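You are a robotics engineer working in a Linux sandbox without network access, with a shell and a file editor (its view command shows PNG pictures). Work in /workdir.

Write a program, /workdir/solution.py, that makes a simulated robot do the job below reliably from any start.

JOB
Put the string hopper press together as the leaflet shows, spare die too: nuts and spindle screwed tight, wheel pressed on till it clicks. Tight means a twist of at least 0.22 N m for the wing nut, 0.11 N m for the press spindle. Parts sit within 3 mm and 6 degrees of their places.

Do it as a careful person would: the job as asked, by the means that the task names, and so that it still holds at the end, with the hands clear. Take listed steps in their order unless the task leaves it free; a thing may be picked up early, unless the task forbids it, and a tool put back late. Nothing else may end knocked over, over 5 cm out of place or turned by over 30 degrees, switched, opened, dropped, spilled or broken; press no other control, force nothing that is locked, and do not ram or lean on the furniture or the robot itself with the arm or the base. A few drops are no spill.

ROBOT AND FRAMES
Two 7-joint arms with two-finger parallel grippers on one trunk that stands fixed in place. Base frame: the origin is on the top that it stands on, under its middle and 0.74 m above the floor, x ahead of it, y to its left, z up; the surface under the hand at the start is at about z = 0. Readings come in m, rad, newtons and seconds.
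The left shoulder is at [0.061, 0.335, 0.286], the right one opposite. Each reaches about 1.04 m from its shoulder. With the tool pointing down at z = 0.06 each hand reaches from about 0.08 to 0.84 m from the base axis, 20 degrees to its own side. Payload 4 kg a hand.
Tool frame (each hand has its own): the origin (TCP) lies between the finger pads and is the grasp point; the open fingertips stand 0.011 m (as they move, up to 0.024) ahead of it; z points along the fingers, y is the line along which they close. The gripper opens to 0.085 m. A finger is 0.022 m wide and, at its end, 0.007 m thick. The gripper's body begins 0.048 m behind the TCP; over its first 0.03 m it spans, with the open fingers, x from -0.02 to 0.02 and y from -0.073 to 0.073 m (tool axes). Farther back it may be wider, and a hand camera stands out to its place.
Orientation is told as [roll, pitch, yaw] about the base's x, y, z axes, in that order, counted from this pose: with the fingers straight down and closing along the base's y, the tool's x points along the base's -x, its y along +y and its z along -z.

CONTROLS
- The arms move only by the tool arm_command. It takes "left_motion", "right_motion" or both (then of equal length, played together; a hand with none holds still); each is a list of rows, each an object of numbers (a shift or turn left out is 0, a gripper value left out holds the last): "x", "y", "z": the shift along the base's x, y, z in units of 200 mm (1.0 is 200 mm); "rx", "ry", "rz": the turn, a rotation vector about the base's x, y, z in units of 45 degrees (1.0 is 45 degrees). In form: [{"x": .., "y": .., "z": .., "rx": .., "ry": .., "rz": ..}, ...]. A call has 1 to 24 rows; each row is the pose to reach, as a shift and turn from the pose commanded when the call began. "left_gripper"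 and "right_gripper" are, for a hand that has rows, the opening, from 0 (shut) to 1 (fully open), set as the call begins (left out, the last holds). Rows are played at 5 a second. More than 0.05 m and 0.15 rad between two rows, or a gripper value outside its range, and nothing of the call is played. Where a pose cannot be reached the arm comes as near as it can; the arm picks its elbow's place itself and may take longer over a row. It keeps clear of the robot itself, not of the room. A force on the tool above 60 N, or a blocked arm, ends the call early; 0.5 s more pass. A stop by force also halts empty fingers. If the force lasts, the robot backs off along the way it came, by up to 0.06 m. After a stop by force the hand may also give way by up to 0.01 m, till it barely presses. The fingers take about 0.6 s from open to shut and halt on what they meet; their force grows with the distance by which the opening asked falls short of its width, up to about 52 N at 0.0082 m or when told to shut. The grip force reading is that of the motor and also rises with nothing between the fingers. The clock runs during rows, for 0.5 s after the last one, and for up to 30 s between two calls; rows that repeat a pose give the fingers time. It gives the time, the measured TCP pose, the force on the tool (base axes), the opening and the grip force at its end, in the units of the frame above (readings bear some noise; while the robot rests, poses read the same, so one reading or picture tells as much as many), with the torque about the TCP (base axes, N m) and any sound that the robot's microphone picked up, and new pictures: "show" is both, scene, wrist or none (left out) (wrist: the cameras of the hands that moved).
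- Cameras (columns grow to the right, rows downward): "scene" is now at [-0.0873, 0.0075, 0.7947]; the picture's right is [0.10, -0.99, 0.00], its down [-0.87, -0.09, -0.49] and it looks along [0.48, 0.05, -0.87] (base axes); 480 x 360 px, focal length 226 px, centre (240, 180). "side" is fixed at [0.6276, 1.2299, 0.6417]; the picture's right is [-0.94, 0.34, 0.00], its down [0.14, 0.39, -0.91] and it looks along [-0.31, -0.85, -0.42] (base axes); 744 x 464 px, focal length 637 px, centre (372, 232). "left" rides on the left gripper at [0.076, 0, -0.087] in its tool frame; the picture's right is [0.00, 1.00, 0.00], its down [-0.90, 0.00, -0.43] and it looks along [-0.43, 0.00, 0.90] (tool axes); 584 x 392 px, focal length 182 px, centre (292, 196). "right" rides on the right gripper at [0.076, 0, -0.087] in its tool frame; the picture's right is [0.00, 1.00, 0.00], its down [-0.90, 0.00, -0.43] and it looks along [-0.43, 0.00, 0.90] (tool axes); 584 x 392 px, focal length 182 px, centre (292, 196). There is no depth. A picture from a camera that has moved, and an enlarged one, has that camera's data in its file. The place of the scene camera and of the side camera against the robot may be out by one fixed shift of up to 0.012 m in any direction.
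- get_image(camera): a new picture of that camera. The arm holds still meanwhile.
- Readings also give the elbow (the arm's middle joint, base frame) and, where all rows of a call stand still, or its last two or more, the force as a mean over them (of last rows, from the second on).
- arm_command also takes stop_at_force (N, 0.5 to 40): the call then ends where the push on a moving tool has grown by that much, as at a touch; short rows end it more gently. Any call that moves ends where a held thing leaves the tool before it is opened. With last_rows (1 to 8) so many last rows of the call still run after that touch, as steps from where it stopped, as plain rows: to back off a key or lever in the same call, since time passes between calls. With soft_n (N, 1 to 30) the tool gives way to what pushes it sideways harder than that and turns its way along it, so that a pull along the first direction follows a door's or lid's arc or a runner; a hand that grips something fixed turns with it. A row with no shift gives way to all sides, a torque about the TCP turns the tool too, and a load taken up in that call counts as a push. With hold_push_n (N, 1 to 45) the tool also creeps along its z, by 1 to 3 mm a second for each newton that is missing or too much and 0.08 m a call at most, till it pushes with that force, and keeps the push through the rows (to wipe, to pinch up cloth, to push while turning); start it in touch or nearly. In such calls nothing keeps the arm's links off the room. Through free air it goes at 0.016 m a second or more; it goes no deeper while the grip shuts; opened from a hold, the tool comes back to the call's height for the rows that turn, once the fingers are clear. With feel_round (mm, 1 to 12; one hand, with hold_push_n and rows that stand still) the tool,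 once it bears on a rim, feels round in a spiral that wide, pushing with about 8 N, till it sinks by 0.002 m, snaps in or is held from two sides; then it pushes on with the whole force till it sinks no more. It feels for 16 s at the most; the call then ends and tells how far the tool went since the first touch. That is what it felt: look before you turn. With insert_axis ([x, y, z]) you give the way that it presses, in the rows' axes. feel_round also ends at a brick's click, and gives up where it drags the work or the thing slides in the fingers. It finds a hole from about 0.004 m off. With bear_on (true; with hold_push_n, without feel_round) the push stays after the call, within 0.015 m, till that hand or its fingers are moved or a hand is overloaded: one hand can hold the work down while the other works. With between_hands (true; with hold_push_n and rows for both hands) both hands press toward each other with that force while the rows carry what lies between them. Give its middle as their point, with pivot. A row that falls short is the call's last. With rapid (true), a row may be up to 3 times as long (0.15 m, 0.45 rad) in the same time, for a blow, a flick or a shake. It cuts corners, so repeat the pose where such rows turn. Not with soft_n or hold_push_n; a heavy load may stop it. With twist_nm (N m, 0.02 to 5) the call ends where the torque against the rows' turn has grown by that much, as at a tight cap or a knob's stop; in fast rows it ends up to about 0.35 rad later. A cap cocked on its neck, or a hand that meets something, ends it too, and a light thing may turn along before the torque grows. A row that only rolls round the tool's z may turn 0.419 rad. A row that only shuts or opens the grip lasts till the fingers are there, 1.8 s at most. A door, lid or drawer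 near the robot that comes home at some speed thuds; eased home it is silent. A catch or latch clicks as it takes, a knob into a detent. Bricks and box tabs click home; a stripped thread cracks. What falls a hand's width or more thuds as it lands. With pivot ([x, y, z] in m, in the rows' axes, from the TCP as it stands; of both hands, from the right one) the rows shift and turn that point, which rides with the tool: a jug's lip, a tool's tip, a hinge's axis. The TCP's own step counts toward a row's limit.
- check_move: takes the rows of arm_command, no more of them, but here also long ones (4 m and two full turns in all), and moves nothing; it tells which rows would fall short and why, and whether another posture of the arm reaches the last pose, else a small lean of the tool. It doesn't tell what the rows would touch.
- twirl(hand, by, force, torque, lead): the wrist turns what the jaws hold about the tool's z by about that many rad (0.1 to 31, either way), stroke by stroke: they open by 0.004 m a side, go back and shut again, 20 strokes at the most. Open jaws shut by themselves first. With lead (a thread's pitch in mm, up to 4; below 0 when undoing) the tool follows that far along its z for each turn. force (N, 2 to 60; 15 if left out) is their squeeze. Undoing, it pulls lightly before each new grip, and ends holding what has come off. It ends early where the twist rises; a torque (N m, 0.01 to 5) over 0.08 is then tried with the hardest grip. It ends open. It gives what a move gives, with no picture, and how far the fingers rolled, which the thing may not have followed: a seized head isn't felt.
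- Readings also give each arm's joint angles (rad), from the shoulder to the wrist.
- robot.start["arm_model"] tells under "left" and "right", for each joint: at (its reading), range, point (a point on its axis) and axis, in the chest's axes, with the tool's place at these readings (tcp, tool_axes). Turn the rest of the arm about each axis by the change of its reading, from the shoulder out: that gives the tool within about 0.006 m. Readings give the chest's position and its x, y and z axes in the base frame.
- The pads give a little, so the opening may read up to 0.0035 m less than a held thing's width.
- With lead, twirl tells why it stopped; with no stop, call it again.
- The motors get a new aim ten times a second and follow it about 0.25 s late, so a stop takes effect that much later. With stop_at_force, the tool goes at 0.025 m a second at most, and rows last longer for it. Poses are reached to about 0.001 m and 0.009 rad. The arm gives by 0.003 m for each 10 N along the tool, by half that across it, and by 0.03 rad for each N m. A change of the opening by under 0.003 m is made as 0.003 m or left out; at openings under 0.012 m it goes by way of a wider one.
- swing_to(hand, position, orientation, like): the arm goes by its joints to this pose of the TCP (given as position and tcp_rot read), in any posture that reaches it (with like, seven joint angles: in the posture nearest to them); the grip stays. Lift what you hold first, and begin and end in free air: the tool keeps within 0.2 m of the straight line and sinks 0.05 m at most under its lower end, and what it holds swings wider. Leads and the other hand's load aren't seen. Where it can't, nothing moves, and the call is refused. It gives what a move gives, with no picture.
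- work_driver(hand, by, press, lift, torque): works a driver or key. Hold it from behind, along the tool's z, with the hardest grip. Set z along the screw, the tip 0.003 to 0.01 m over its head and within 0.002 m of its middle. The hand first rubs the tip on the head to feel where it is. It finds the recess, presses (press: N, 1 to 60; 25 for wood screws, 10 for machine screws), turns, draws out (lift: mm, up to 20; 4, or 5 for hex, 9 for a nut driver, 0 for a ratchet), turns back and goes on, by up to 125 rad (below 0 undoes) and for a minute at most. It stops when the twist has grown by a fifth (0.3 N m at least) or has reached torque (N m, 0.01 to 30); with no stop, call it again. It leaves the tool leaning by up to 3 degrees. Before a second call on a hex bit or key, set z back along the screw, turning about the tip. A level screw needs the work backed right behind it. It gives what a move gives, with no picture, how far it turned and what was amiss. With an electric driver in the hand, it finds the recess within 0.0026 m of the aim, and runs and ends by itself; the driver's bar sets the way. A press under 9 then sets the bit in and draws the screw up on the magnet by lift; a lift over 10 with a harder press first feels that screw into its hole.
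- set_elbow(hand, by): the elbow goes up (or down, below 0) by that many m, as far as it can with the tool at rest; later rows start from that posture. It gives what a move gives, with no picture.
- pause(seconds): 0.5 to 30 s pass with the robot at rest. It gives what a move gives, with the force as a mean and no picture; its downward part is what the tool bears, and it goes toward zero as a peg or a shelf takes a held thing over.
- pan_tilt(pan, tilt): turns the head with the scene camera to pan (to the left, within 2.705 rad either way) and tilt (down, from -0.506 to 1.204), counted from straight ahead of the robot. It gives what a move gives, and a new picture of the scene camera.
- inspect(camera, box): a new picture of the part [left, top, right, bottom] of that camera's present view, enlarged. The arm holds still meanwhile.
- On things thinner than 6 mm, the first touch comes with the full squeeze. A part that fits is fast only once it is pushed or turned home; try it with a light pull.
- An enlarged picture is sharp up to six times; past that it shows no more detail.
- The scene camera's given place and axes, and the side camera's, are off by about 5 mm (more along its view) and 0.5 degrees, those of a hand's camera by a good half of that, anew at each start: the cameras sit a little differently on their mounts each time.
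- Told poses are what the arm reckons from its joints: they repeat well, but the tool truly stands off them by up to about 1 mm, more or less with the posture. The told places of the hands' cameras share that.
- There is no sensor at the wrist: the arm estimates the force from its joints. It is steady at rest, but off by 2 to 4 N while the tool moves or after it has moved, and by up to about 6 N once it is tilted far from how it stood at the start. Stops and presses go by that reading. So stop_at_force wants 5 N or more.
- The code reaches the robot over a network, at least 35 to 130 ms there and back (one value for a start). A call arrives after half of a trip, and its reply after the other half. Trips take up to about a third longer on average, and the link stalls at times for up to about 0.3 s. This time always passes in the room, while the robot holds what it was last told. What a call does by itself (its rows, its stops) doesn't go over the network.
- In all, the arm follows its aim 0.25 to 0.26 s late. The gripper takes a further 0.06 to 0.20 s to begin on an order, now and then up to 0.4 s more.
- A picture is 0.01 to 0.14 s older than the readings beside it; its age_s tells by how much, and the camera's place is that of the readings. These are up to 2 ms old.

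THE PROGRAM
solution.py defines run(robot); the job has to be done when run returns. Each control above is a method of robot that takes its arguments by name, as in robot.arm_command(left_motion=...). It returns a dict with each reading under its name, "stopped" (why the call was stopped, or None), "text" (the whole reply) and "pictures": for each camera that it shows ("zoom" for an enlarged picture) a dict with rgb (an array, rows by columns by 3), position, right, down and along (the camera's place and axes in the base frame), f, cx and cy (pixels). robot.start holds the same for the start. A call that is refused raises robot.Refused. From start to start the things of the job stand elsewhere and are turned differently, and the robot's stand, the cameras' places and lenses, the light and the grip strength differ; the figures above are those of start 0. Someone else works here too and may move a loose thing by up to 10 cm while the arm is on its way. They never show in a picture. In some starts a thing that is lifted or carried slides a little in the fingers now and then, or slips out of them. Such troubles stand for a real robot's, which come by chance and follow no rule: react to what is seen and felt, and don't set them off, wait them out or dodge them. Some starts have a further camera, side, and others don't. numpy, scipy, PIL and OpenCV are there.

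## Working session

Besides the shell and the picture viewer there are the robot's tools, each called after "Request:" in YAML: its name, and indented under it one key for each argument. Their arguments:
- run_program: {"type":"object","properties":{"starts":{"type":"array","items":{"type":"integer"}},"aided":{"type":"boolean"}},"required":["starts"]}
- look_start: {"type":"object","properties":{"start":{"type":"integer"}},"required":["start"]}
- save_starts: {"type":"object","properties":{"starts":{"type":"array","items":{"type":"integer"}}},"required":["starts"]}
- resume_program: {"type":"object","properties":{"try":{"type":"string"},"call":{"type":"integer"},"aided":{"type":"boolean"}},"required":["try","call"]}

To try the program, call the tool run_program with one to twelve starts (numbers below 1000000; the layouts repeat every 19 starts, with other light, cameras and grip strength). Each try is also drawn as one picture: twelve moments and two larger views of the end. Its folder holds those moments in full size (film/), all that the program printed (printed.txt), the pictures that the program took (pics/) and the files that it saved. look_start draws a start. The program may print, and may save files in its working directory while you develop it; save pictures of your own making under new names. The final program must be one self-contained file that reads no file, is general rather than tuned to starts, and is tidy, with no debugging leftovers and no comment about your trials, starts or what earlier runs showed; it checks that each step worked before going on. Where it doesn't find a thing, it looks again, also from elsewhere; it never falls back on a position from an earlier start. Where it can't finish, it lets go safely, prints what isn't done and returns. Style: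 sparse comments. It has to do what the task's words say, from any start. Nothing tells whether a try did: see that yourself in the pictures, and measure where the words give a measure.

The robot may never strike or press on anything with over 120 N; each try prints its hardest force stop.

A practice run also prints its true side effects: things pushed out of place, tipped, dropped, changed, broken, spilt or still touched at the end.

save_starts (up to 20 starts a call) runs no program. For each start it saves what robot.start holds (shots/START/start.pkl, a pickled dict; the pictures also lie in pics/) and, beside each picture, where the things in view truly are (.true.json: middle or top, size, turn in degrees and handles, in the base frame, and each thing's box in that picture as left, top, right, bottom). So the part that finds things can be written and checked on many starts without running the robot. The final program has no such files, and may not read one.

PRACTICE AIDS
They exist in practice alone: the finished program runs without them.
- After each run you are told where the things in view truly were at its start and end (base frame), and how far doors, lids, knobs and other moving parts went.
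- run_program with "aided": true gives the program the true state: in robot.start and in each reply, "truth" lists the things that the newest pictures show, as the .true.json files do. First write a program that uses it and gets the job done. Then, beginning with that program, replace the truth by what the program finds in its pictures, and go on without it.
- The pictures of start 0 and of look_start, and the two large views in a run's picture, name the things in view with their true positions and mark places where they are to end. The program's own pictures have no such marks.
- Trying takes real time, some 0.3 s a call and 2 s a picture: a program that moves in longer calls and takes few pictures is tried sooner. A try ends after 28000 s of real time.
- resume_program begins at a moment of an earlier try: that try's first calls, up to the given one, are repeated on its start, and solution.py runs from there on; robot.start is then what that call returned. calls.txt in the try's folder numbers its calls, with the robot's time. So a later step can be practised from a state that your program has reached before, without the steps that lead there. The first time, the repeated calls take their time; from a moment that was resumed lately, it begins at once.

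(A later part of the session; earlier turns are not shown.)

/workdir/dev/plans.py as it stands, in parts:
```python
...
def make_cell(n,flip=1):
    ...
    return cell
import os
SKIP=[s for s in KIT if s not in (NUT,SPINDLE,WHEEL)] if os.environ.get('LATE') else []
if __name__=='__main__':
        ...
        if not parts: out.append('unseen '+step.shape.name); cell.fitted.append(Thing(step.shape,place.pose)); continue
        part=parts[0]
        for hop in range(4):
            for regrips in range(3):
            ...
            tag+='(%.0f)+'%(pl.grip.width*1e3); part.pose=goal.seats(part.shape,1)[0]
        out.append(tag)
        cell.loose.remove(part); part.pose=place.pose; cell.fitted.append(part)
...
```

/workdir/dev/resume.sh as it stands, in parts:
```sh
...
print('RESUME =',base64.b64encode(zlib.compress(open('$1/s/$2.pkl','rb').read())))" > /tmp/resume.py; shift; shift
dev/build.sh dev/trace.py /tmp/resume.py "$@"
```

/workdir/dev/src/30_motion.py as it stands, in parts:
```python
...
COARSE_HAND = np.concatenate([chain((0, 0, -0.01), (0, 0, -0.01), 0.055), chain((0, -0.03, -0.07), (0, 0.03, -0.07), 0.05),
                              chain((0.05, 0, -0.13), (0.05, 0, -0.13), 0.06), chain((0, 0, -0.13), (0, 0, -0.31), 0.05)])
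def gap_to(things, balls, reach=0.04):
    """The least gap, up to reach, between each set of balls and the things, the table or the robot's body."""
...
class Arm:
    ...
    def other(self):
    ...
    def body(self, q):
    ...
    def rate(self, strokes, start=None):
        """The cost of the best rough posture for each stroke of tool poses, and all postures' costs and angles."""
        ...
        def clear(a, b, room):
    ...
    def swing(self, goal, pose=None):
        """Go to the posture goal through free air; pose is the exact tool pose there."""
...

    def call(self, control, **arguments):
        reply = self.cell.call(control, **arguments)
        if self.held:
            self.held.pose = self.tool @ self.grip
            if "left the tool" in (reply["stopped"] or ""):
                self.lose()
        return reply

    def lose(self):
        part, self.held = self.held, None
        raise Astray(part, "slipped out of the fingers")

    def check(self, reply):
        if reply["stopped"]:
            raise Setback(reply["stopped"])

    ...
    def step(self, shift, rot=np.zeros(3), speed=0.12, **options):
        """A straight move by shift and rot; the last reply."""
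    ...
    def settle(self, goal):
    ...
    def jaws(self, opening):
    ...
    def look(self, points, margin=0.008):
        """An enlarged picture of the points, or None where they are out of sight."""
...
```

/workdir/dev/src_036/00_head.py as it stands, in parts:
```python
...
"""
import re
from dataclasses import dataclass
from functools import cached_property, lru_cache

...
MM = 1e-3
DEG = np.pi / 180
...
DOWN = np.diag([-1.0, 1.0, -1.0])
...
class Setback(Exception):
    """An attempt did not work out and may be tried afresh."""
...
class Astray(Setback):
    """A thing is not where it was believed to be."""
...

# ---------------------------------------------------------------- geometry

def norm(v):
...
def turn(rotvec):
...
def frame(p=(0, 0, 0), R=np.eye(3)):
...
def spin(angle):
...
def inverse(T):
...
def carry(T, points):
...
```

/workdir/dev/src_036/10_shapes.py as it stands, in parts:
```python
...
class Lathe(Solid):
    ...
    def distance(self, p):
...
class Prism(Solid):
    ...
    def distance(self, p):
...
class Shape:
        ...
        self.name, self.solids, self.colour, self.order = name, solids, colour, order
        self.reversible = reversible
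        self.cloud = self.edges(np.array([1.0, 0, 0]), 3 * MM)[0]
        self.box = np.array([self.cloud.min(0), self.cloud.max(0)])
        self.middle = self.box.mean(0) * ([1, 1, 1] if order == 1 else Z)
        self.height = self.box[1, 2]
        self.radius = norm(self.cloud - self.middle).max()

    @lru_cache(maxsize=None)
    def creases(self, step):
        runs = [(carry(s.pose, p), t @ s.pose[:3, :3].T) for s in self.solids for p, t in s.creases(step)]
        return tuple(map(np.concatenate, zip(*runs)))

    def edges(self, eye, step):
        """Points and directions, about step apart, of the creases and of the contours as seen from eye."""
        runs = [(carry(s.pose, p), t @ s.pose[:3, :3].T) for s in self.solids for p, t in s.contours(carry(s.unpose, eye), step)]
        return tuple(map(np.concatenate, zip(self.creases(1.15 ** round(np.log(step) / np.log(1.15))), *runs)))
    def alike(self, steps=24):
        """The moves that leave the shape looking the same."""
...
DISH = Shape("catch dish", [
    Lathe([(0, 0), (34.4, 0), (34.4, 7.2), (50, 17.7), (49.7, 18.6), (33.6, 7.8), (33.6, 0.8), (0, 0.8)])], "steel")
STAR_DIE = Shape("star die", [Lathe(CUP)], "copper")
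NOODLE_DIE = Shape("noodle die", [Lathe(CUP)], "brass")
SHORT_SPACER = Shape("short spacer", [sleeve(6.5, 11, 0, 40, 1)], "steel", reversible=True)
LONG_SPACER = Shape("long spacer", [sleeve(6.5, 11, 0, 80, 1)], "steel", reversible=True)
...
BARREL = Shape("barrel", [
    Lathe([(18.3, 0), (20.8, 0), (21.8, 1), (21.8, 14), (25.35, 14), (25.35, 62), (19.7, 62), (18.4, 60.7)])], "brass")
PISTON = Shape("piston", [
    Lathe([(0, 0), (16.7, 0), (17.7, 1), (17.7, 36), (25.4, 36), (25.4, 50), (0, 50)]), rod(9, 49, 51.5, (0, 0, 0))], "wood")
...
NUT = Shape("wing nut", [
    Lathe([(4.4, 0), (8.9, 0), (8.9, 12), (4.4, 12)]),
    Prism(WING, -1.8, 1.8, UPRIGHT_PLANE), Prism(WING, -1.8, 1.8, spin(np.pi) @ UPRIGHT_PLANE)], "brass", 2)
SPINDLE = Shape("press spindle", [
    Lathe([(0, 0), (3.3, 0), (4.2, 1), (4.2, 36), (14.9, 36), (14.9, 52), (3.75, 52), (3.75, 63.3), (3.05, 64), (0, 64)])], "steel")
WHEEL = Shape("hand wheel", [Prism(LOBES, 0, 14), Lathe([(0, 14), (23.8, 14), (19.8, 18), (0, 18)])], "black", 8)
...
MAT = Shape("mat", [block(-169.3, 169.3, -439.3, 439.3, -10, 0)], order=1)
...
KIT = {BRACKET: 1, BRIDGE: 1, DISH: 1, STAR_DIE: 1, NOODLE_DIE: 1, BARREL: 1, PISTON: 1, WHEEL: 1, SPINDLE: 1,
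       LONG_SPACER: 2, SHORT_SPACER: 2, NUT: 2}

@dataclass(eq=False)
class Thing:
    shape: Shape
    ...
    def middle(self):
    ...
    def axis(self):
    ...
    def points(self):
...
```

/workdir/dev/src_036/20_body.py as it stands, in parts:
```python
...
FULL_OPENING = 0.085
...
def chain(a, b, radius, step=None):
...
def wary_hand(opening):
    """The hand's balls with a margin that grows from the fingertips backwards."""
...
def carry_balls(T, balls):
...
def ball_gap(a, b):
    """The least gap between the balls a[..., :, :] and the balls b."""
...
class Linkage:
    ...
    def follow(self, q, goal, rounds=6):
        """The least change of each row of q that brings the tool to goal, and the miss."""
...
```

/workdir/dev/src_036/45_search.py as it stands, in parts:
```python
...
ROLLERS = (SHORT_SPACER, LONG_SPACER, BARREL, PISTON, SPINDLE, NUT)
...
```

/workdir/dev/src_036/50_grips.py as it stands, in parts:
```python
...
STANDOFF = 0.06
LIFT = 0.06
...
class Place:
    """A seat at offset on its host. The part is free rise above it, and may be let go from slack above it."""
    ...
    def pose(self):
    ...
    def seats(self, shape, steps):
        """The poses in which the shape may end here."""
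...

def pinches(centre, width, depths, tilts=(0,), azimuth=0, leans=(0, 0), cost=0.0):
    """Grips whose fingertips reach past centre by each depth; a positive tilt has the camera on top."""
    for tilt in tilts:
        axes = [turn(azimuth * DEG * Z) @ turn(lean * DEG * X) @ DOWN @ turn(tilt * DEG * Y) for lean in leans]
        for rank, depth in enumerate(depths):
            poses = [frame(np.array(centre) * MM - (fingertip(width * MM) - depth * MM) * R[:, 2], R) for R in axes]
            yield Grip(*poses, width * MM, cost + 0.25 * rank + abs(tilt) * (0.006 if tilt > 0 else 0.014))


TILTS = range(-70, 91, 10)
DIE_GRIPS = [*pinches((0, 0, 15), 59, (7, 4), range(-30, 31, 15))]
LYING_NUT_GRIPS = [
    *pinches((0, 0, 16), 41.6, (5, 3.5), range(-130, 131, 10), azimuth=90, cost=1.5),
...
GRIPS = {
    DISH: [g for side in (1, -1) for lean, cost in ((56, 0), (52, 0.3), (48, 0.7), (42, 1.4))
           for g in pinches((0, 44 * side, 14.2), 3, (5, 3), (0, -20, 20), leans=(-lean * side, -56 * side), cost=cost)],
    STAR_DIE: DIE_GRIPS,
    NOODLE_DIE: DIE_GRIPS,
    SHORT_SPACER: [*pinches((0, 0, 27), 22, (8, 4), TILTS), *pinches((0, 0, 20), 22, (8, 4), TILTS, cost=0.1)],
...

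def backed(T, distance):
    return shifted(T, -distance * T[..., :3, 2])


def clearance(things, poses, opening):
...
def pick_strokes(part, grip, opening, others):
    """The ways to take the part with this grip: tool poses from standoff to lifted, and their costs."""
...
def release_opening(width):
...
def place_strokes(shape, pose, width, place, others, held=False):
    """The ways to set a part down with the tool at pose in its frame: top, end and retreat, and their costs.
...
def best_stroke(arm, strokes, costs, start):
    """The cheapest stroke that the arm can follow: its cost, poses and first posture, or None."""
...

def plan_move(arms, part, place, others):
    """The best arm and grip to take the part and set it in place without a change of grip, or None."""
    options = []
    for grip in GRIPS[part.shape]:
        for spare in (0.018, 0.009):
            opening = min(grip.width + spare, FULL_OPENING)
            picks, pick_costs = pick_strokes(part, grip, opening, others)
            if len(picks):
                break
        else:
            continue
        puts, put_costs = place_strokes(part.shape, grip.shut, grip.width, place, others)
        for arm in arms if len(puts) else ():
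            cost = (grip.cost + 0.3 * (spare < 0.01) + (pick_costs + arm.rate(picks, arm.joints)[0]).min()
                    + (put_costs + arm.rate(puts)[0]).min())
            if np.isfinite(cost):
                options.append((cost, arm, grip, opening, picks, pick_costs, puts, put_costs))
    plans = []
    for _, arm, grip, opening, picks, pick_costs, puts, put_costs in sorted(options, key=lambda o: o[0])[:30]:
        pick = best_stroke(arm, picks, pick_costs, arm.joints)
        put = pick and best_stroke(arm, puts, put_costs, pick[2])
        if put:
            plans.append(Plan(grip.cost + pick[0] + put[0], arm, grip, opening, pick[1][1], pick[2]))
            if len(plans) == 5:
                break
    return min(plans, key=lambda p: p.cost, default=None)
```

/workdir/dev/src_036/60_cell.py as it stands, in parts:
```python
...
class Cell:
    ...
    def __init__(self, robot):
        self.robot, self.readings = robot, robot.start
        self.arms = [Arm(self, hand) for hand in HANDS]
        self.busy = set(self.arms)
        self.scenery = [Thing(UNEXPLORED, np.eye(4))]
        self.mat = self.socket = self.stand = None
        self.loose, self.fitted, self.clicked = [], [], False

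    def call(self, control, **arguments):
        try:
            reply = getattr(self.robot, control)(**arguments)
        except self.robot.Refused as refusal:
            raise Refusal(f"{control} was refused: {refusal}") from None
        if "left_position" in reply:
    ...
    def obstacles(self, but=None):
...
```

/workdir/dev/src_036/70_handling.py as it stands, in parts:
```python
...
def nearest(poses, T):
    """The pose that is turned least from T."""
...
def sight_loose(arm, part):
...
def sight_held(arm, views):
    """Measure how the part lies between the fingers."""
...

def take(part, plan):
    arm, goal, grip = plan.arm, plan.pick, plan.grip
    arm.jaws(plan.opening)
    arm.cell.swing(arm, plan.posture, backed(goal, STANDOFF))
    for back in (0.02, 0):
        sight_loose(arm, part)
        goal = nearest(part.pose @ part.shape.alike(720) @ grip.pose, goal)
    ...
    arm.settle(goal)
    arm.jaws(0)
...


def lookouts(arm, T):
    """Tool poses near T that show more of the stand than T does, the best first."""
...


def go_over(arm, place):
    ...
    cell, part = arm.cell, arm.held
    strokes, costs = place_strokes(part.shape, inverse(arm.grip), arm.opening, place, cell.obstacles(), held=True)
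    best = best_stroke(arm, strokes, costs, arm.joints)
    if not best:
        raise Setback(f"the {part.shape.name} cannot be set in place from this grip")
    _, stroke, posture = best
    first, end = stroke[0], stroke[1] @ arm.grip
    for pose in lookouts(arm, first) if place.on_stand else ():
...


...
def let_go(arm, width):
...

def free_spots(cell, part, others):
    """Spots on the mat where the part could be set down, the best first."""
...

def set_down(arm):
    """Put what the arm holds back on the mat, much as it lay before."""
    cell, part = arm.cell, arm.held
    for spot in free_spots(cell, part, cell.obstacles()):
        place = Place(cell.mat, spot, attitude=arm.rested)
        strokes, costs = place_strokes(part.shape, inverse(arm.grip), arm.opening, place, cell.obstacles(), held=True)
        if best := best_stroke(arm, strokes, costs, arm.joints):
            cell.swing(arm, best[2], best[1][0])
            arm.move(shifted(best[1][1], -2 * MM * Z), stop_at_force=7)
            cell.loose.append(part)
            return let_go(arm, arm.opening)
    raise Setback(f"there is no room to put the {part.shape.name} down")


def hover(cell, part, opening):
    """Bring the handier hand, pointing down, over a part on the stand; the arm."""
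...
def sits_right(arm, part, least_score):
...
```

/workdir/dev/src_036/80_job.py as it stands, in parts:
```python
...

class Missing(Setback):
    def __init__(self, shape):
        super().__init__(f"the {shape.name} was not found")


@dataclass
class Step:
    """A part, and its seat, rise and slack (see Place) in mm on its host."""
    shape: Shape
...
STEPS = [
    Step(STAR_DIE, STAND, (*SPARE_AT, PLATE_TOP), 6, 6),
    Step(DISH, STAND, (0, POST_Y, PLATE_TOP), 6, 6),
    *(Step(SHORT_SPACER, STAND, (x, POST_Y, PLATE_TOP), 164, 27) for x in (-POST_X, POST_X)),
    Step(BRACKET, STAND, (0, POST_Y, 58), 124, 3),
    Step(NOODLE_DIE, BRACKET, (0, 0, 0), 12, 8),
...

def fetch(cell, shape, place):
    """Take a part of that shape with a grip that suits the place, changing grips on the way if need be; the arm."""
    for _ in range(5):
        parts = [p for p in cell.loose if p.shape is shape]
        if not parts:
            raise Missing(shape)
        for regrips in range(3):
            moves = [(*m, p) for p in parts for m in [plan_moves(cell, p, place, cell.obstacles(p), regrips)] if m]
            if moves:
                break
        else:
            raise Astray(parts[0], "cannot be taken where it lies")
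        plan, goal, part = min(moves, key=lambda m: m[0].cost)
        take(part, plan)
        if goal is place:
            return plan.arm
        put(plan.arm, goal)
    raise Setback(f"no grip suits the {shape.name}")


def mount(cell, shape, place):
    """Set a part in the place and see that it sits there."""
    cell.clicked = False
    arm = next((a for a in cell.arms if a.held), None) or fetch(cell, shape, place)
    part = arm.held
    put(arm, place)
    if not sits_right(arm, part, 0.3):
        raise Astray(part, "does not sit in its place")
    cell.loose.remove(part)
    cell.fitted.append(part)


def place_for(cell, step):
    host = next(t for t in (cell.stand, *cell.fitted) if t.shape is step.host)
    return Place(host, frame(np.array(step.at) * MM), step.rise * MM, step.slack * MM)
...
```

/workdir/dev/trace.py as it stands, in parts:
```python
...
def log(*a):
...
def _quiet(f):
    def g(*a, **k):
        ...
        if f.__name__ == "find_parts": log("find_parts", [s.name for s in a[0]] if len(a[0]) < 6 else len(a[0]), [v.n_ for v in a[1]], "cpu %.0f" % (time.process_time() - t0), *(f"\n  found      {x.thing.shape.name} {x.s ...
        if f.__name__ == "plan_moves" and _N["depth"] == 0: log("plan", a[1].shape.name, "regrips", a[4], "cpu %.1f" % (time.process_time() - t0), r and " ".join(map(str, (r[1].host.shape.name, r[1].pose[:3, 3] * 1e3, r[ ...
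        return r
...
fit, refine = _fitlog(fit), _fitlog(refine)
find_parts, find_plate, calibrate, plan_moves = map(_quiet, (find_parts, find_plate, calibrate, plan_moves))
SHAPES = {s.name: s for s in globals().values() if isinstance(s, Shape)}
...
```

```bash
cd /workdir && python3 - <<'E'
p='dev/src/50_grips.py'; s=open(p).read()
s=s.replace("@dataclass\nclass Grip:","@dataclass(eq=False)\nclass Grip:").replace("@dataclass\nclass Place:","@dataclass(eq=False)\nclass Place:")
a=s.index('@dataclass\nclass Plan:'); b=s.index('def pinches(')
s=s[:a]+s[b:]
s=s.replace('''DIE_GRIPS = [*pinches((0, 0, 15), 59, (7, 4), range(-30, 31, 15))]
''','''DIE_GRIPS = [*pinches((0, 0, 15), 59, (7, 4), range(-30, 31, 15))]
''')
a=s.index('def backed(')
s=s[:a].rstrip('\n')+'''

FROM_BELOW, ENDWISE = dict(leans=(180, 180), cost=2), dict(azimuth=90, leans=(90, 90), cost=2)
SIDEWAYS = dict(tilts=(-120, -90, -60, 60, 90, 120), cost=2)
SPARE_DIE_GRIPS = [*pinches((0, 0, 6), 51.8, (4, 2), (0, -15, 15), **FROM_BELOW), *pinches((0, 0, 15), 59, (7,), **SIDEWAYS)]
SPARE_GRIPS = {  # for parts that lie upside down, on edge or close against something
    DISH: [*pinches((0, 0, 3.6), 68.8, (2.5,), **FROM_BELOW)],
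    STAR_DIE: SPARE_DIE_GRIPS,
    NOODLE_DIE: SPARE_DIE_GRIPS,
    SHORT_SPACER: [*pinches((0, 0, 20), 40, (6, 2), **ENDWISE), *pinches((0, 0, 35), 22, (6, 3), **SIDEWAYS)],
    LONG_SPACER: [*pinches((0, 0, 40), 80, (6, 2), **ENDWISE), *pinches((0, 0, 73), 22, (6, 3), **SIDEWAYS)],
    BARREL: [*pinches((0, 0, 26), 50.7, (10, 5), range(-60, 61, 20), **FROM_BELOW), *pinches((21, 0, 31), 62, (10,), **ENDWISE)],
    PISTON: [*pinches((0, 0, 16), 35.4, (8, 4), range(-90, 91, 30), **FROM_BELOW), *pinches((0, 0, 25.7), 51.5, (4,), **ENDWISE)],
    SPINDLE: [*pinches((0, 0, 20), 8.4, (5, 3), **SIDEWAYS), *pinches((0, 0, 32), 64, (7, 4), **ENDWISE)],
    WHEEL: [g for a in (0, 22.5) for g in (*pinches((0, 0, 7), 56, (5, 2), range(-30, 31, 15), a, **FROM_BELOW),
                                           *pinches((0, 0, 7), 56, (6,), azimuth=a, **SIDEWAYS))]}


'''+s[a:]
a=s.index('def plan_move(')
s=s[:a].rstrip('\n')+'\n'
open(p,'w').write(s)

open('dev/src/65_planning.py','w').write('''

# ---------------------------------------------------------------- planning

APART = 0.15


@dataclass
class Plan:
    """How to take a part, and where it goes next."""
    cost: float
    part: Thing
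    goal: Place
    arm: Arm
    grip: Grip
    opening: float
    pick: np.ndarray
    posture: np.ndarray


@dataclass
class Meeting:
    """The grip with which the other hand takes a part over; tool poses and first postures of giver and taker."""
    grip: Grip
    poses: np.ndarray
    postures: list


def free_spots(cell, part, others):
    """Spots on the mat where the part could be set down, the best first."""
    grid = np.array([(x, y, 0) for x in np.arange(-0.13, 0.131, 0.02) for y in np.arange(-0.4, 0.401, 0.02)])
    grid = grid[(np.abs(grid[:, :2]) < MAT.box[1, :2] - part.shape.radius).all(1)]
    spots = carry(cell.mat.pose, grid)
    room = np.min([t.distance(spots + 0.012 * Z) for t in others if t is not cell.mat], 0) - part.shape.radius
    elbow_room = gap_to(others, np.c_[spots + 0.17 * Z, 0 * room][:, None], 0.17)
    merit = np.minimum(room, 0.07) + 0.5 * elbow_room - 0.06 * norm(spots - part.middle)
    merit[(room < 0.012) | (norm(spots - part.middle) < 0.03)] = -np.inf
    offsets = []
    while len(offsets) < 4 and np.isfinite(merit.max()):
        offsets.append(frame(grid[merit.argmax()]))
        merit[norm(grid - grid[merit.argmax()]) < 0.08] = -np.inf
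    return offsets


def beside_holder(shape, holder, width, grip):
    """Tool poses in a part's frame, the best first, for a grip on it while another hand holds it from holder."""
    def stroke(width, spare):
        return np.r_[wary_hand(width), wary_hand(width + spare)]

    T = shape.alike() @ grip.pose
    T = T[T[:, :3, 2] @ holder[:3, 2] < 0.1]
    held, coming = carry_balls(holder, stroke(width, 0.011)), stroke(grip.width, 0.014)
    gaps = np.array([(cdist(carry(t, coming[:, :3]), held[:, :3]) - coming[:, 3:] - held[:, 3]).min() for t in T])
    return T[np.argsort(-gaps)[:(gaps > 3 * MM).sum()]]


class Errand:
    """The search for moves that take a part to its place: directly, by way of rests on the mat, or by a change of hands."""

    def __init__(self, cell, part, place):
        self.cell, self.part, self.shape, self.place, self.others = cell, part, part.shape, place, cell.obstacles(part)
        self.takes, self.puts, self.move, self.passing = map(cache, (self.takes, self.puts, self.move, self.passing))

    def takes(self, thing):
        """Rough cost, arm, grip, opening, strokes and their costs for each way to take the thing, the best first."""
        ways = []
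        for grip in GRIPS[self.shape] + SPARE_GRIPS.get(self.shape, []):
            for spare in (0.018, 0.009):
                opening = min(grip.width + spare, FULL_OPENING)
                strokes, costs = pick_strokes(thing, grip, opening, self.others)
                if len(strokes):
                    for arm in self.cell.arms:
                        total = costs + grip.cost + 0.3 * (spare < 0.01) + 1.5 * self.cell.tried[arm, grip]
                        ways.append(((total + arm.rate(strokes, arm.joints)[0]).min(), arm, grip, opening, strokes, total))
                    break
        return sorted((w for w in ways if np.isfinite(w[0])), key=lambda w: w[0])

    def puts(self, grip, goal):
        """Rough cost for each arm, strokes and their costs to set the part down at the goal with that grip."""
        strokes, costs = place_strokes(self.shape, grip.shut, grip.width, goal, self.others)
        return {a: (costs + a.rate(strokes)[0]).min() if len(costs) else np.inf for a in self.cell.arms}, strokes, costs

    def move(self, thing, goal):
        """The best plan to take the thing and set it at the goal with one grip, or None."""
        options = [(cost + self.puts(grip, goal)[0][arm], arm, grip, *way) for cost, arm, grip, *way in self.takes(thing)]
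        plans = []
        for cost, arm, grip, opening, strokes, costs in sorted(options, key=lambda o: o[0])[:30]:
            pick = np.isfinite(cost) and len(plans) < 5 and best_stroke(arm, strokes, costs, arm.joints)
            put = pick and best_stroke(arm, *self.puts(grip, goal)[1:], pick[2])
            if put:
                plans.append(Plan(pick[0] + put[0], thing, goal, arm, grip, opening, pick[1][1], pick[2]))
        return min(plans, key=lambda p: p.cost, default=None)

    def passing(self, thing):
        """A plan to take the thing so that the other hand can take it over and set it in place, or None."""
        for _, arm, grip, opening, strokes, costs in self.takes(thing)[:16]:
            pick = best_stroke(arm, strokes, costs, arm.joints)
            if pick and self.meeting(arm, grip.shut, grip.width, pick[2]):
                return Plan(pick[0], thing, self.place, arm, grip, opening, pick[1][1], pick[2])
        return None

    def meeting(self, giver, holder, width, start):
        """How the other hand can take over a part that is held from holder, in its frame, or None."""
        taker, chances = giver.other, 4
        costs = {g: g.cost + self.puts(g, self.place)[0][taker] for g in GRIPS[self.shape]}
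        for grip in sorted((g for g in costs if np.isfinite(costs[g])), key=costs.get):
            poses = beside_holder(self.shape, holder, width, grip)
            if chances and len(poses) and best_stroke(taker, *self.puts(grip, self.place)[1:], None):
                chances -= 1
                if found := self.rendezvous(giver, np.array([holder, poses[0]]), start):
                    return Meeting(grip, *found)
        return None

    def rendezvous(self, giver, poses, start):
        """Where in free air two hands at these poses in the part's frame can meet: tool poses and postures, or None."""
        arms, rng = (giver, giver.other), np.random.default_rng(0)
        T = np.array([frame(p, R) for p, R in zip(rng.uniform((0.22, -0.3, 0.12), (0.5, 0.3, 0.42), (2500, 3)),
                                                  Rotation.random(2500, rng).as_matrix())])[:, None] @ poses
        T = T[(T[:, :, 2, 2] < 0.3).all(1)]
        strokes = np.stack([np.stack([T[:, 0], backed(T[:, 0], APART)], 1), np.stack([backed(T[:, 1], APART), T[:, 1]], 1)], 1)
        strokes = strokes[gap_to(self.others, carry_balls(strokes, COARSE_HAND)).min((1, 2)) > 0.03]
        at = strokes[:, 0, 0, :3, 3]
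        costs = 4 * at[:, 2] + 15 * np.maximum(0.2 - norm((at - self.cell.stand.middle)[:, :2]), 0)
        costs += giver.rate(strokes[:, 0], start)[0] + giver.other.rate(strokes[:, 1])[0]
        for i in np.argsort(costs)[:min(12, np.isfinite(costs).sum())]:
            postures = [giver.posture(strokes[i, 0], start), giver.other.posture(strokes[i, 1])]
            if all(q is not None for q in postures):
                met = strokes[i, (0, 1), (0, 1)]
                a, b = (arm.body(arm.links.follow(q[None], pose)[0])[1][0] for arm, q, pose in zip(arms, postures, met))
                if min(ball_gap(a[:16], b), ball_gap(b[:16], a)) > 0.06:
                    return met, postures
        return None

    @cached_property
    def rests(self):
        """Where the part may wait for a new grip, each with the part as it would lie there; upright if it can be."""
        mat, spots = self.cell.mat, free_spots(self.cell, self.part, self.others)
        goals = [Place(self.cell.socket, frame(0.5 * MM * Z), 0.021, 0.004)] if self.shape is SPINDLE else [Place(mat, s) for s in spots]
        if self.shape in ROLLERS:
            lying = turn(90 * DEG * (X if self.shape is NUT else Y))
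            goals += [Place(mat, s @ spin(a), attitude=lying, arc=35 * DEG) for s in spots for a in np.arange(8) * np.pi / 4]
        elif self.part.axis[2] < -0.7:
            goals += [Place(mat, s, attitude=DOWN) for s in spots]
        return [(goal, Thing(self.shape, goal.seats(self.shape, 1)[0])) for goal in goals]

    def plan(self, thing, rests, passing):
        """The first move of a way to the place with so many rests and, if passing, a change of hands; or None."""
        if not rests:
            return self.passing(thing) if passing else self.move(thing, self.place)
        for goal, resting in self.rests if self.takes(thing) else ():
            if self.move(thing, goal) and self.plan(resting, rests - 1, passing):
                return self.move(thing, goal)
        return None


def choose_plan(cell, shape, place):
    errands = [Errand(cell, part, place) for part in cell.loose if part.shape is shape]
    if not errands:
        raise Missing(shape)
    for rests, passing in ((0, False), (1, False), (0, True), (2, False), (1, True)):
        if plans := [p for e in errands if (p := e.plan(e.part, rests, passing))]:
            return min(plans, key=lambda p: p.cost)
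    raise Astray(errands[0].part, "cannot be taken where it lies")
''')

p='dev/src/00_head.py'; s=open(p).read()
s=s.replace("import re\nfrom dataclasses","import re\nfrom collections import Counter\nfrom dataclasses").replace("import cached_property, lru_cache","import cache, cached_property")
s=s.replace('''# ---------------------------------------------------------------- geometry''','''class Missing(Setback):
    """No part of a shape is known to lie anywhere."""

    def __init__(self, shape):
        super().__init__(f"the {shape.name} was not found")


# ---------------------------------------------------------------- geometry''')
open(p,'w').write(s)
for p in ('dev/src/10_shapes.py','dev/src/20_body.py'):
    s=open(p).read().replace("@lru_cache(maxsize=None)","@cache"); open(p,'w').write(s)

p='dev/src/30_motion.py'; s=open(p).read()
a=s.index('    def call(self'); b=s.index('    def check(')
s=s[:a]+'''    def call(self, control, **arguments):
        reply = self.cell.call(control, **arguments)
        if holder := self.cell.holder:
            part = holder.held
            part.pose = holder.tool @ holder.grip
            if "left the tool" in (reply["stopped"] or "") or holder.opening < 1 * MM:
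                holder.held = None
                raise Astray(part, "slipped out of the fingers")
        return reply

'''+s[b:]
open(p,'w').write(s)

p='dev/src/60_cell.py'; s=open(p).read()
s=s.replace('''        self.loose, self.fitted, self.clicked = [], [], False
''','''        self.loose, self.fitted, self.clicked = [], [], False
        self.tried = Counter()

    @property
    def holder(self):
        return next((a for a in self.arms if a.held), None)
''')
open(p,'w').write(s)

p='dev/src/70_handling.py'; s=open(p).read()
a=s.index('def take('); b=s.index('def lookouts(')
s=s[:a]+'''def grasp(arm, part, grip, goal):
    """Shut the fingers on the part with the tool at goal; whether they met it."""
    arm.settle(goal)
    arm.jaws(0)
    if not max(grip.width - 0.005, 0.002) < arm.opening < grip.width + 0.0035:
        return False
    arm.grip = inverse(arm.tool) @ goal @ inverse(grip.shut)
    return True


def take(plan):
    part, arm, goal, grip = plan.part, plan.arm, plan.pick, plan.grip
    arm.cell.tried[arm, grip] += 1
    arm.jaws(plan.opening)
    arm.cell.swing(arm, plan.posture, backed(goal, STANDOFF))
    for back in (0.02, 0):
        sight_loose(arm, part)
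        goal = nearest(part.pose @ part.shape.alike(720) @ grip.pose, goal)
        if clearance(arm.cell.obstacles(part), goal, plan.opening) < -1.2 * MM:
            raise Setback(f"the {part.shape.name} needs another grip as it now lies")
        arm.check(arm.move(backed(goal, back), stop_at_force=9))
    if not grasp(arm, part, grip, goal):
        arm.jaws(plan.opening)
        raise Astray(part, "was not caught by the fingers")
    arm.cell.loose.remove(part)
    arm.held, arm.rested = part, part.pose[:3, :3]
    arm.check(arm.step(LIFT * Z))
    sight_held(arm, [arm.look(part.points)])


def hand_over(giver, meeting):
    cell, part, taker, grip = giver.cell, giver.held, giver.other, meeting.grip
    cell.swing(giver, meeting.postures[0], meeting.poses[0])
    sight_held(giver, [giver.look(part.points)])
    goal = nearest(part.pose @ part.shape.alike(720) @ grip.pose, meeting.poses[1])
    taker.jaws(grip.width + 0.014)
    cell.busy.add(taker)
    taker.swing(meeting.postures[1], backed(goal, APART))
    idle, width = taker, grip.width
    try:
        taker.check(taker.move(backed(goal, 0.03)))
        taker.check(taker.move(goal, stop_at_force=9))
        if not grasp(taker, part, grip, goal):
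            raise Setback(f"the other hand missed the {part.shape.name}")
        giver.held, taker.held, taker.rested = None, part, np.eye(3)
        idle, width = giver, giver.opening
    finally:
        idle.jaws(release_opening(width + 0.002))
        idle.move(backed(idle.tool, APART))
    sight_held(taker, [taker.look(part.points)])


def stroke_to(arm, place):
    """The best stroke (see best_stroke) with which the arm can set what it holds in the place, or None."""
    strokes, costs = place_strokes(arm.held.shape, inverse(arm.grip), arm.opening, place, arm.cell.obstacles(), held=True)
    return best_stroke(arm, strokes, costs, arm.joints)


'''+s[b:]
s=s.replace('''    strokes, costs = place_strokes(part.shape, inverse(arm.grip), arm.opening, place, cell.obstacles(), held=True)
    best = best_stroke(arm, strokes, costs, arm.joints)
    if not best:
        raise Setback(f"the {part.shape.name} cannot be set in place from this grip")
    _, stroke, posture = best
''','''    _, stroke, posture = stroke_to(arm, place)
''')
a=s.index('def free_spots('); b=s.index('def hover(')
s=s[:a]+'''def set_down(arm):
    """Put what the arm holds on the mat, if it can be as it lay before; at worst, on whatever is below."""
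    cell, part = arm.cell, arm.held
    places = (Place(cell.mat, spot, slack=0.02, attitude=attitude)
              for attitude in (arm.rested, DOWN @ arm.grip[:3, :3]) for spot in free_spots(cell, part, cell.obstacles()))
    if best := next(filter(None, (stroke_to(arm, place) for place in places)), None):
        cell.swing(arm, best[2], best[1][0])
    arm.step(-part.points[:, 2].min() * Z, stop_at_force=7)
    cell.loose.append(part)
    let_go(arm, arm.opening)


'''+s[b:]
s=s.replace("def grasp(arm, part, grip, goal):","def grasp(arm, grip, goal):").replace("grasp(arm, part, grip, goal)","grasp(arm, grip, goal)").replace("grasp(taker, part, grip, goal)","grasp(taker, grip, goal)")
open(p,'w').write(s)

p='dev/src/80_job.py'; s=open(p).read()
a=s.index('class Missing('); b=s.index('@dataclass\nclass Step')
s=s[:a]+s[b:]
a=s.index('def fetch('); b=s.index('def place_for(')
s=s[:a]+'''def fetch(cell, shape, place):
    """Get a part of that shape into a hand with a grip that suits the place; the arm."""
    for _ in range(6):
        goal = place
        if not cell.holder:
            plan = choose_plan(cell, shape, place)
            take(plan)
            goal = plan.goal
        arm = cell.holder
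        if stroke_to(arm, place):
            return arm
        if goal is not place and stroke_to(arm, goal):
            put(arm, goal)
        elif meeting := Errand(cell, arm.held, place).meeting(arm, inverse(arm.grip), arm.opening, arm.joints):
            hand_over(arm, meeting)
        else:
            set_down(arm)
    raise Setback(f"no grip suits the {shape.name}")


def mount(cell, shape, place):
    """Set a part in the place and see that it sits there."""
    cell.clicked = False
    arm = fetch(cell, shape, place)
    part = arm.held
    put(arm, place)
    if not sits_right(arm, part, 0.3):
        raise Astray(part, "does not sit in its place")
    cell.loose.remove(part)
    cell.fitted.append(part)
    cell.tried.clear()


'''+s[b:]
open(p,'w').write(s)

p='dev/trace.py'; s=open(p).read()
a=s.index('        if f.__name__ == "plan_moves"'); b=s.index('        return r\n    return g\nfit, refine')
s=s[:a]+'''        if f.__name__ == "choose_plan": log("plan", a[1].name, "cpu %.1f" % (time.process_time() - t0), "from", r.part.middle * 1e3, "to", r.goal.host.shape.name, r.goal.pose[:3, 3] * 1e3, r.arm.name, "%.2f" % r.cost, "w %.0f" % (r.grip.width * 1e3), "z", r.grip.pose[:3, 2].round(2).tolist(), "at", r.grip.pose[:3, 3] * 1e3)
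'''+s[b:]
s=s.replace("find_parts, find_plate, calibrate, plan_moves = map(_quiet, (find_parts, find_plate, calibrate, plan_moves))","""find_parts, find_plate, calibrate, choose_plan = map(_quiet, (find_parts, find_plate, calibrate, choose_plan))
_ho, _sd = hand_over, set_down
def hand_over(g, m): log("HANDOVER from", g.name, "w %.0f" % (m.grip.width * 1e3), "at", m.poses[0, :3, 3] * 1e3, "z", m.poses[:, :3, 2].round(2).tolist()); return _ho(g, m)
def set_down(a): log("SETDOWN", a.name); return _sd(a)""")
open(p,'w').write(s)

p='dev/plans.py'; s=open(p).read()
a=s.index("        part=parts[0]\n"); b=s.index("        out.append(tag)")
s=s[:a]+'''        part,tag=simulate(cell,step.shape,place)
'''+s[b:]
s=s.replace("import os\n",'''def simulate(cell,shape,place):
    tag=''
    for hop in range(4):
        try: pl=choose_plan(cell,shape,place)
        except Astray as e: return e.thing,tag+f'[FAIL {shape.name} {e.thing.middle.round(2)} {e.thing.axis.round(1)}]'
        tag+='%.1f'%pl.cost+pl.arm.name[0]+('*' if pl.grip not in GRIPS[shape] else '')
        if pl.goal is place:
            st,co=place_strokes(shape,pl.grip.shut,pl.grip.width,place,cell.obstacles(pl.part))
            return pl.part,tag+('' if best_stroke(pl.arm,st,co,pl.posture) else '(%.0f)PASS'%(pl.grip.width*1e3))
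        tag+='(%.0f)+'%(pl.grip.width*1e3); pl.part.pose=pl.goal.seats(shape,1)[0]
    return pl.part,tag+'[LOOP]'
import os
''')
open(p,'w').write(s)
E
time python3 dev/plans.py 0 1 2 3 4 5 6 7 8 9 > /tmp/p1.txt 2>&1 & cd /workdir; python3 dev/plans.py 10 11 12 13 14 15 16 17 18 > /tmp/p2.txt 2>&1; wait; cat /tmp/p1.txt /tmp/p2.txt
```

```text
0 1.8l  1.9l  1.7l  3.0l  1.4r  1.8l(59)+2.6l  3.5r  1.2l  1.0l  2.7l  1.3l  3.5l  4.0r(12)+3.0r  2.7l  4.8r* cpu 20
1 1.9l  2.5l  1.2l  1.8l  0.9r  [FAIL noodle die [0.16 0.29 0.01] [0. 0. 1.]]  0.6l  1.1l  0.7l  1.5l  1.1r  4.1l(12)+2.5l  4.2r(12)+3.6l  2.5r  2.9l cpu 47
2 1.7l  2.0l  1.3l  1.8l  0.9r  1.9r  0.6l  1.1l  1.3l  1.4l  1.2r  3.0r  6.6l(35)+2.7r  2.3r  0.9l cpu 17
3 1.3l  2.1l  1.3l  1.5l  0.8r  [FAIL noodle die [0.16 0.38 0.01] [0. 0. 1.]]  0.6l  1.1l  1.0l  2.7r  1.1r  3.7r  3.3l(12)+2.8l  3.3r  1.5r cpu 18
4 1.4l  2.9l  1.4l  1.4l  0.9r  2.8l  0.5l  1.0l  1.1l  1.2l  1.1r  2.8r  3.7r  4.4l  2.7l cpu 19
5 1.1l  2.0l  2.0l  3.5l  0.8r  1.9l(59)+2.9l  0.8l  1.1l  0.7r  0.8l  1.4l  2.5r  2.9r(21)+2.5l  3.9l*(64)+2.8l  [FAIL hand wheel [ 0.19 -0.24  0.02] [0. 0. 1.]] cpu 23
6 1.6l  2.1l  1.3l  1.9l  0.8r  3.0l  0.5l  1.0l  0.8l  1.1l  1.2r  3.0l  3.6r  2.2r  2.5l cpu 20
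7 1.3l  2.1l  1.4l  2.4l  1.1r  1.8l(59)+2.0l  0.6l  1.0l  0.7l  1.3l  1.3r  3.7l  3.5l(12)+3.4l  2.2r  2.4l cpu 21
8 1.3l  2.0l  1.9l  1.3l  0.9r  2.9l  0.7l  1.1l  1.2l  1.2l  1.1r  2.6r  3.1l(21)+3.5r  2.3r  1.1l cpu 21
9 2.3l  3.3l  1.6l  1.9l  0.9r  4.8l*(59)+2.4l  0.7l  1.2l  0.8l  1.5l  1.3l  2.6l  4.3r(35)+3.2r  2.1l  1.3l cpu 21
10 2.1l  4.1l  3.0l  3.4r  0.7r  2.4l  1.1l  1.6l  0.8l  0.8r  1.1r  3.5l  3.3r  2.8r  [FAIL hand wheel [ 0.16 -0.25  0.01] [0. 0. 1.]] cpu 20
11 1.6l  2.5l  1.3l  1.5l  1.2r  2.6r  2.4l  1.2l  1.0l  1.6l  1.2r  2.9r  4.5r  4.0r*(8)+2.7r  2.3r cpu 19
12 1.3l  2.1l  1.3l  1.5l  0.9r  1.3l(59)+2.7l  0.7l  1.1l  0.7l  1.0l  1.2r  2.6l  3.8r  2.3r  1.8l cpu 17
13 1.2l  3.3l  1.6r  2.0l  1.2r  1.9l(59)+2.7l  0.7l  1.2l  0.8r  0.9l  1.1r  2.6r  3.5r  2.3r  1.2r cpu 18
14 1.9l  2.0l  2.1l  3.1l  1.4r  5.4l*(59)+1.9l  0.6l  1.2l  0.7l  1.2l  1.4r  3.1r  3.3l  2.3l  2.3r cpu 18
15 0.9l  1.6l(3)+4.3r  1.2l  2.3l  0.7r  2.0r  0.7l  1.0l  0.8l  1.1l  1.0r  3.8l  4.7r(35)+2.8r  3.5r  2.0r cpu 22
16 1.1l  2.7l  1.5l  2.4l  0.8r  2.9l  0.7l  1.1l  1.0l  1.2l  1.0r  4.7r  3.0l(12)+3.1l  2.3r  1.3l cpu 19
17 1.1l  3.4r  1.7l  1.8l  0.9r  2.9l  0.8l  1.0l  0.8l  0.9l  1.3r  2.8l  [FAIL wing nut [ 0.16 -0.26  0.01] [-0.1 -1.   0. ]]  2.7l  1.5l cpu 27
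18 1.7l  3.9r  1.4l  1.5l  1.4r  4.5l*(59)+3.0l  0.8l  1.3l  1.1l  1.2l  1.6l  4.1r(12)+3.9r  4.8r(35)+3.5r  [FAIL press spindle [ 0.12 -0.19  0.01] [-0.6 -0.8  0. ]]  1.0l cpu 34
real	3m48.698s
user	3m47.460s
sys	0m0.151s
```

```bash
cd /workdir && cat > /tmp/a.py <<'E'
exec(open('/workdir/dev/plans.py').read().split("if __name__")[0])
np.set_printoptions(precision=2,suppress=True,linewidth=200)
def upto(n,k):
    cell=make_cell(n)
    for i,step in enumerate(STEPS):
        place=place_for(cell,step); parts=[p for p in cell.loose if p.shape is step.shape]
        if i==k: return cell,place,parts
        p=max(parts,key=lambda p:p.middle[0]) if parts else Thing(step.shape,place.pose)
        if parts: cell.loose.remove(p)
        p.pose=place.pose; cell.fitted.append(p)
for n,k in ((1,5),(3,5),(5,14),(10,14),(17,12),(18,13)):
    cell,place,parts=upto(n,k); e=Errand(cell,parts[0],place); w=e.takes(e.part)
    print(n,e.part.shape.name,e.part.middle,len(w),'near',[(t.shape.name,t.middle) for t in e.others if t.shape in KIT and norm(t.middle-e.part.middle)<0.1])
    for cost,arm,grip,op,strokes,costs in w[:8]:
        total=costs+arm.rate(strokes,arm.joints)[0]; i=total.argmin()
        _,c,q=arm.rate(strokes[i][None],arm.joints); q=q[0,c[0].argmin()][None]; q=arm.links.follow(q,strokes[i,1])[0]
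        b=arm.body(q)[1]; o=arm.other
        print('   %.1f'%cost,arm.name,grip.pose[:3,2],'fin',np.isfinite(total).sum(),bool(best_stroke(arm,strokes,costs,arm.joints)),'things %.3f self %.3f rival %.3f'%(gap_to(cell.obstacles(),b[:,3:16],.05)[0]-.01,ball_gap(b[:,16:20],b[:,:8])[0],ball_gap(b,chain(o.links.shoulder,o.links.shoulder+.4*Z,.11))[0]-.04),strokes[i,1,:3,2],q[0])
E
python3 /tmp/a.py
```

```text
1 noodle die [0.16 0.29 0.01] 6 near [('long spacer', array([0.17, 0.36, 0.04]))]
   1.4 right [ 0.26  0.   -0.97] fin 1 False things 0.040 self 0.377 rival -0.025 [-0.23  0.12 -0.97] [ 1.32  1.01  0.09  1.19 -0.42  0.94 -1.49]
   1.6 right [ 0.26  0.   -0.97] fin 1 False things 0.040 self 0.376 rival -0.025 [-0.23  0.12 -0.97] [ 1.32  1.    0.09  1.19 -0.42  0.94 -1.5 ]
   2.0 right [ 0.5   0.   -0.87] fin 2 False things 0.040 self 0.381 rival 0.030 [-0.45  0.23 -0.87] [ 1.09  1.04 -0.12  1.24 -0.54  0.91 -1.27]
   2.2 right [ 0.5   0.   -0.87] fin 1 False things 0.040 self 0.348 rival 0.030 [-0.49  0.1  -0.87] [ 1.11  1.13 -0.11  1.02 -0.46  1.14 -1.14]
   2.5 right [-0.5   0.   -0.87] fin 2 False things 0.040 self 0.361 rival -0.027 [-0.45  0.23 -0.87] [ 1.28  1.04  0.28  1.25  2.23 -1.07 -1.07]
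   2.8 right [-0.5   0.   -0.87] fin 1 False things 0.040 self 0.331 rival -0.026 [-0.49  0.1  -0.87] [ 1.27  1.13  0.27  1.03  2.34 -1.26 -0.98]
3 noodle die [0.16 0.38 0.01] 8 near []
   1.7 right [-0.5   0.   -0.87] fin 1 False things 0.040 self 0.347 rival -0.030 [-0.45  0.21 -0.87] [ 1.08  1.29 -0.45  0.71 -0.1   1.13  1.55]
   1.9 right [-0.5   0.   -0.87] fin 2 False things 0.040 self 0.347 rival -0.031 [-0.45  0.21 -0.87] [ 1.07  1.29 -0.45  0.71 -0.1   1.13  1.55]
   2.6 right [ 0.26  0.   -0.97] fin 3 False things 0.040 self 0.327 rival -0.040 [-0.23  0.11 -0.97] [ 1.39  1.25  0.26  0.64  2.61 -1.26  1.56]
   2.8 right [ 0.26  0.   -0.97] fin 2 False things 0.040 self 0.326 rival -0.040 [-0.23  0.11 -0.97] [ 1.39  1.24  0.26  0.64  2.61 -1.27  1.56]
   2.8 right [ 0.5   0.   -0.87] fin 1 False things 0.040 self 0.342 rival 0.015 [-0.45  0.21 -0.87] [ 1.18  1.26 -0.1   0.72  2.67 -1.17  1.69]
   2.9 right [ 0.5   0.   -0.87] fin 2 False things 0.040 self 0.383 rival 0.003 [-0.38  0.32 -0.87] [ 1.17  1.14 -0.1   1.    2.62 -0.89  1.54]
   3.1 right [ 0.  0. -1.] fin 4 False things -0.004 self 0.319 rival -0.103 [ 0.  0. -1.] [ 1.41  1.32 -0.09  0.41  0.09  1.41 -0.05]
   3.2 right [ 0.  0. -1.] fin 2 False things -0.004 self 0.296 rival -0.097 [ 0.  0. -1.] [ 1.36  1.35 -0.43  0.4  -2.72 -1.42  1.18]
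5 hand wheel [ 0.19 -0.24  0.02] 8 near []
   1.0 left [ 0.  0. -1.] fin 7 False things 0.040 self 0.381 rival -0.040 [ 0.  0. -1.] [ 1.19  0.97 -0.3   1.29  0.31  0.93  2.67]
   1.0 left [ 0.  0. -1.] fin 8 False things 0.040 self 0.375 rival -0.040 [ 0.  0. -1.] [ 1.19  0.97 -0.3   1.29  0.31  0.93  2.28]
   1.1 left [ 0.  0. -1.] fin 7 False things 0.040 self 0.380 rival -0.040 [ 0.  0. -1.] [ 1.19  0.96 -0.31  1.29  0.31  0.94  2.67]
   1.1 left [ 0.  0. -1.] fin 8 False things 0.040 self 0.374 rival -0.040 [ 0.  0. -1.] [ 1.19  0.96 -0.31  1.29  0.31  0.94  2.28]
   1.3 left [ 0.24  0.1  -0.97] fin 6 False things 0.040 self 0.403 rival -0.000 [ 0.02 -0.26 -0.97] [ 0.9   0.96 -0.73  1.63  0.99  0.65  2.52]
   1.3 left [-0.26  0.   -0.97] fin 7 False things 0.040 self 0.381 rival -0.023 [-0.23 -0.12 -0.97] [ 1.13  0.93 -0.12  1.37 -0.23  0.83  1.6 ]
   1.3 left [ 0.26  0.   -0.97] fin 6 False things 0.040 self 0.399 rival -0.019 [ 0.12 -0.23 -0.97] [ 1.07  0.89 -0.53  1.63  0.91  0.62  2.12]
   1.3 left [-0.24 -0.1  -0.97] fin 6 False things 0.040 self 0.363 rival -0.022 [-0.26 -0.02 -0.97] [ 1.06  1.01 -0.3   1.22  0.    1.    1.81]
10 hand wheel [ 0.16 -0.25  0.01] 8 near []
   1.6 left [-0.24 -0.1  -0.97] fin 1 False things 0.040 self 0.354 rival -0.038 [-0.26  0.01 -0.97] [ 1.41  1.02  0.29  1.21 -0.55  1.11  2.24]
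   1.7 left [-0.26  0.   -0.97] fin 2 False things 0.040 self 0.371 rival -0.040 [-0.24 -0.09 -0.97] [ 1.42  0.96  0.3   1.36 -0.64  0.95  1.96]
   1.9 left [ 0.  0. -1.] fin 1 False things 0.016 self 0.371 rival -0.074 [ 0.  0. -1.] [ 1.66  0.99  0.5   1.32  2.63 -0.96  2.13]
   1.9 left [ 0.  0. -1.] fin 2 False things 0.016 self 0.369 rival -0.074 [ 0.  0. -1.] [ 1.66  0.99  0.5   1.32  2.63 -0.96  1.74]
   2.0 left [ 0.  0. -1.] fin 1 False things 0.017 self 0.370 rival -0.074 [ 0.  0. -1.] [ 1.66  0.99  0.5   1.32  2.63 -0.97  2.13]
   2.0 left [ 0.  0. -1.] fin 2 False things 0.017 self 0.368 rival -0.074 [ 0.  0. -1.] [ 1.66  0.99  0.5   1.32  2.63 -0.97  1.74]
   2.3 left [ 0.26  0.   -0.97] fin 2 False things 0.040 self 0.371 rival -0.009 [-0.24 -0.09 -0.97] [ 1.42  0.96  0.3   1.36  2.5  -0.95  1.95]
   2.5 left [ 0.24  0.1  -0.97] fin 1 False things 0.040 self 0.354 rival -0.017 [-0.26  0.01 -0.97] [ 1.41  1.02  0.29  1.21  2.59 -1.11  2.24]
17 wing nut [ 0.16 -0.26  0.01] 39 near []
   2.2 left [-0.34 -0.94 -0.  ] fin 1 False things 0.040 self 0.345 rival -0.034 [-0.34  0.04 -0.94] [ 1.03  1.13 -0.47  1.06  0.11  1.15  1.92]
   2.4 left [0.28 0.87 0.42] fin 1 False things 0.040 self 0.411 rival -0.025 [-0.32 -0.39 -0.87] [ 0.96  0.92 -0.36  1.66 -0.48  0.39  1.53]
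   2.4 left [-0.34 -0.94 -0.  ] fin 1 False things 0.040 self 0.345 rival -0.034 [-0.34  0.04 -0.94] [ 1.03  1.12 -0.47  1.06  0.11  1.15  1.92]
   2.5 left [0.34 0.94 0.  ] fin 1 False things 0.040 self 0.345 rival -0.034 [-0.34  0.04 -0.94] [ 1.03  1.13 -0.47  1.06  0.11  1.15  1.92]
   2.6 left [-0. -1. -0.] fin 1 False things 0.018 self 0.369 rival -0.074 [-0. -0. -1.] [ 1.65  0.99  0.5   1.28  2.64 -0.99  2.18]
   2.6 left [-0.17 -0.98 -0.  ] fin 1 False things 0.040 self 0.358 rival -0.036 [-0.17  0.02 -0.98] [ 1.45  1.01  0.29  1.19  2.68 -1.08  2.21]
   2.7 left [0.34 0.94 0.  ] fin 1 False things 0.040 self 0.345 rival -0.034 [-0.34  0.04 -0.94] [ 1.03  1.12 -0.47  1.06  0.11  1.15  1.92]
   2.8 left [-0. -1. -0.] fin 1 False things 0.019 self 0.368 rival -0.074 [-0. -0. -1.] [ 1.65  0.99  0.5   1.28  2.64 -0.99  2.18]
18 press spindle [ 0.12 -0.19  0.01] 7 near []
   2.7 left [-1.  0. -0.] fin 1 False things -0.029 self 0.386 rival -0.040 [ 0.21 -0.15 -0.97] [ 1.94  0.84  0.56  1.74 -0.4   0.52  0.94]
   2.9 left [-1.  0. -0.] fin 1 False things -0.029 self 0.385 rival -0.042 [ 0.21 -0.15 -0.97] [ 1.95  0.84  0.56  1.74 -0.39  0.52  0.93]
   4.0 left [-1.  0. -0.] fin 1 False things 0.040 self 0.363 rival -0.047 [-0.  0. -1.] [ 1.14  0.91 -0.53  1.54 -2.57 -0.84  1.86]
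   4.1 left [-1.  0. -0.] fin 2 False things 0.016 self 0.360 rival -0.044 [-0.  0. -1.] [ 1.76  0.86  0.55  1.61 -0.56  0.84  1.21]
   4.4 left [-1.  0. -0.] fin 1 False things -0.020 self 0.377 rival -0.029 [ 0.21 -0.15 -0.97] [ 1.93  0.81  0.57  1.81 -0.43  0.48  1.  ]
   5.3 left [ 1.  0. -0.] fin 1 False things 0.040 self 0.354 rival -0.011 [ 0.21 -0.15 -0.97] [ 1.01  1.01 -0.95  1.77  1.32  1.02  2.74]
   5.4 left [ 1.  0. -0.] fin 2 False things 0.016 self 0.360 rival -0.036 [-0.  0. -1.] [ 1.76  0.86  0.55  1.6   2.58 -0.84  1.2 ]
```

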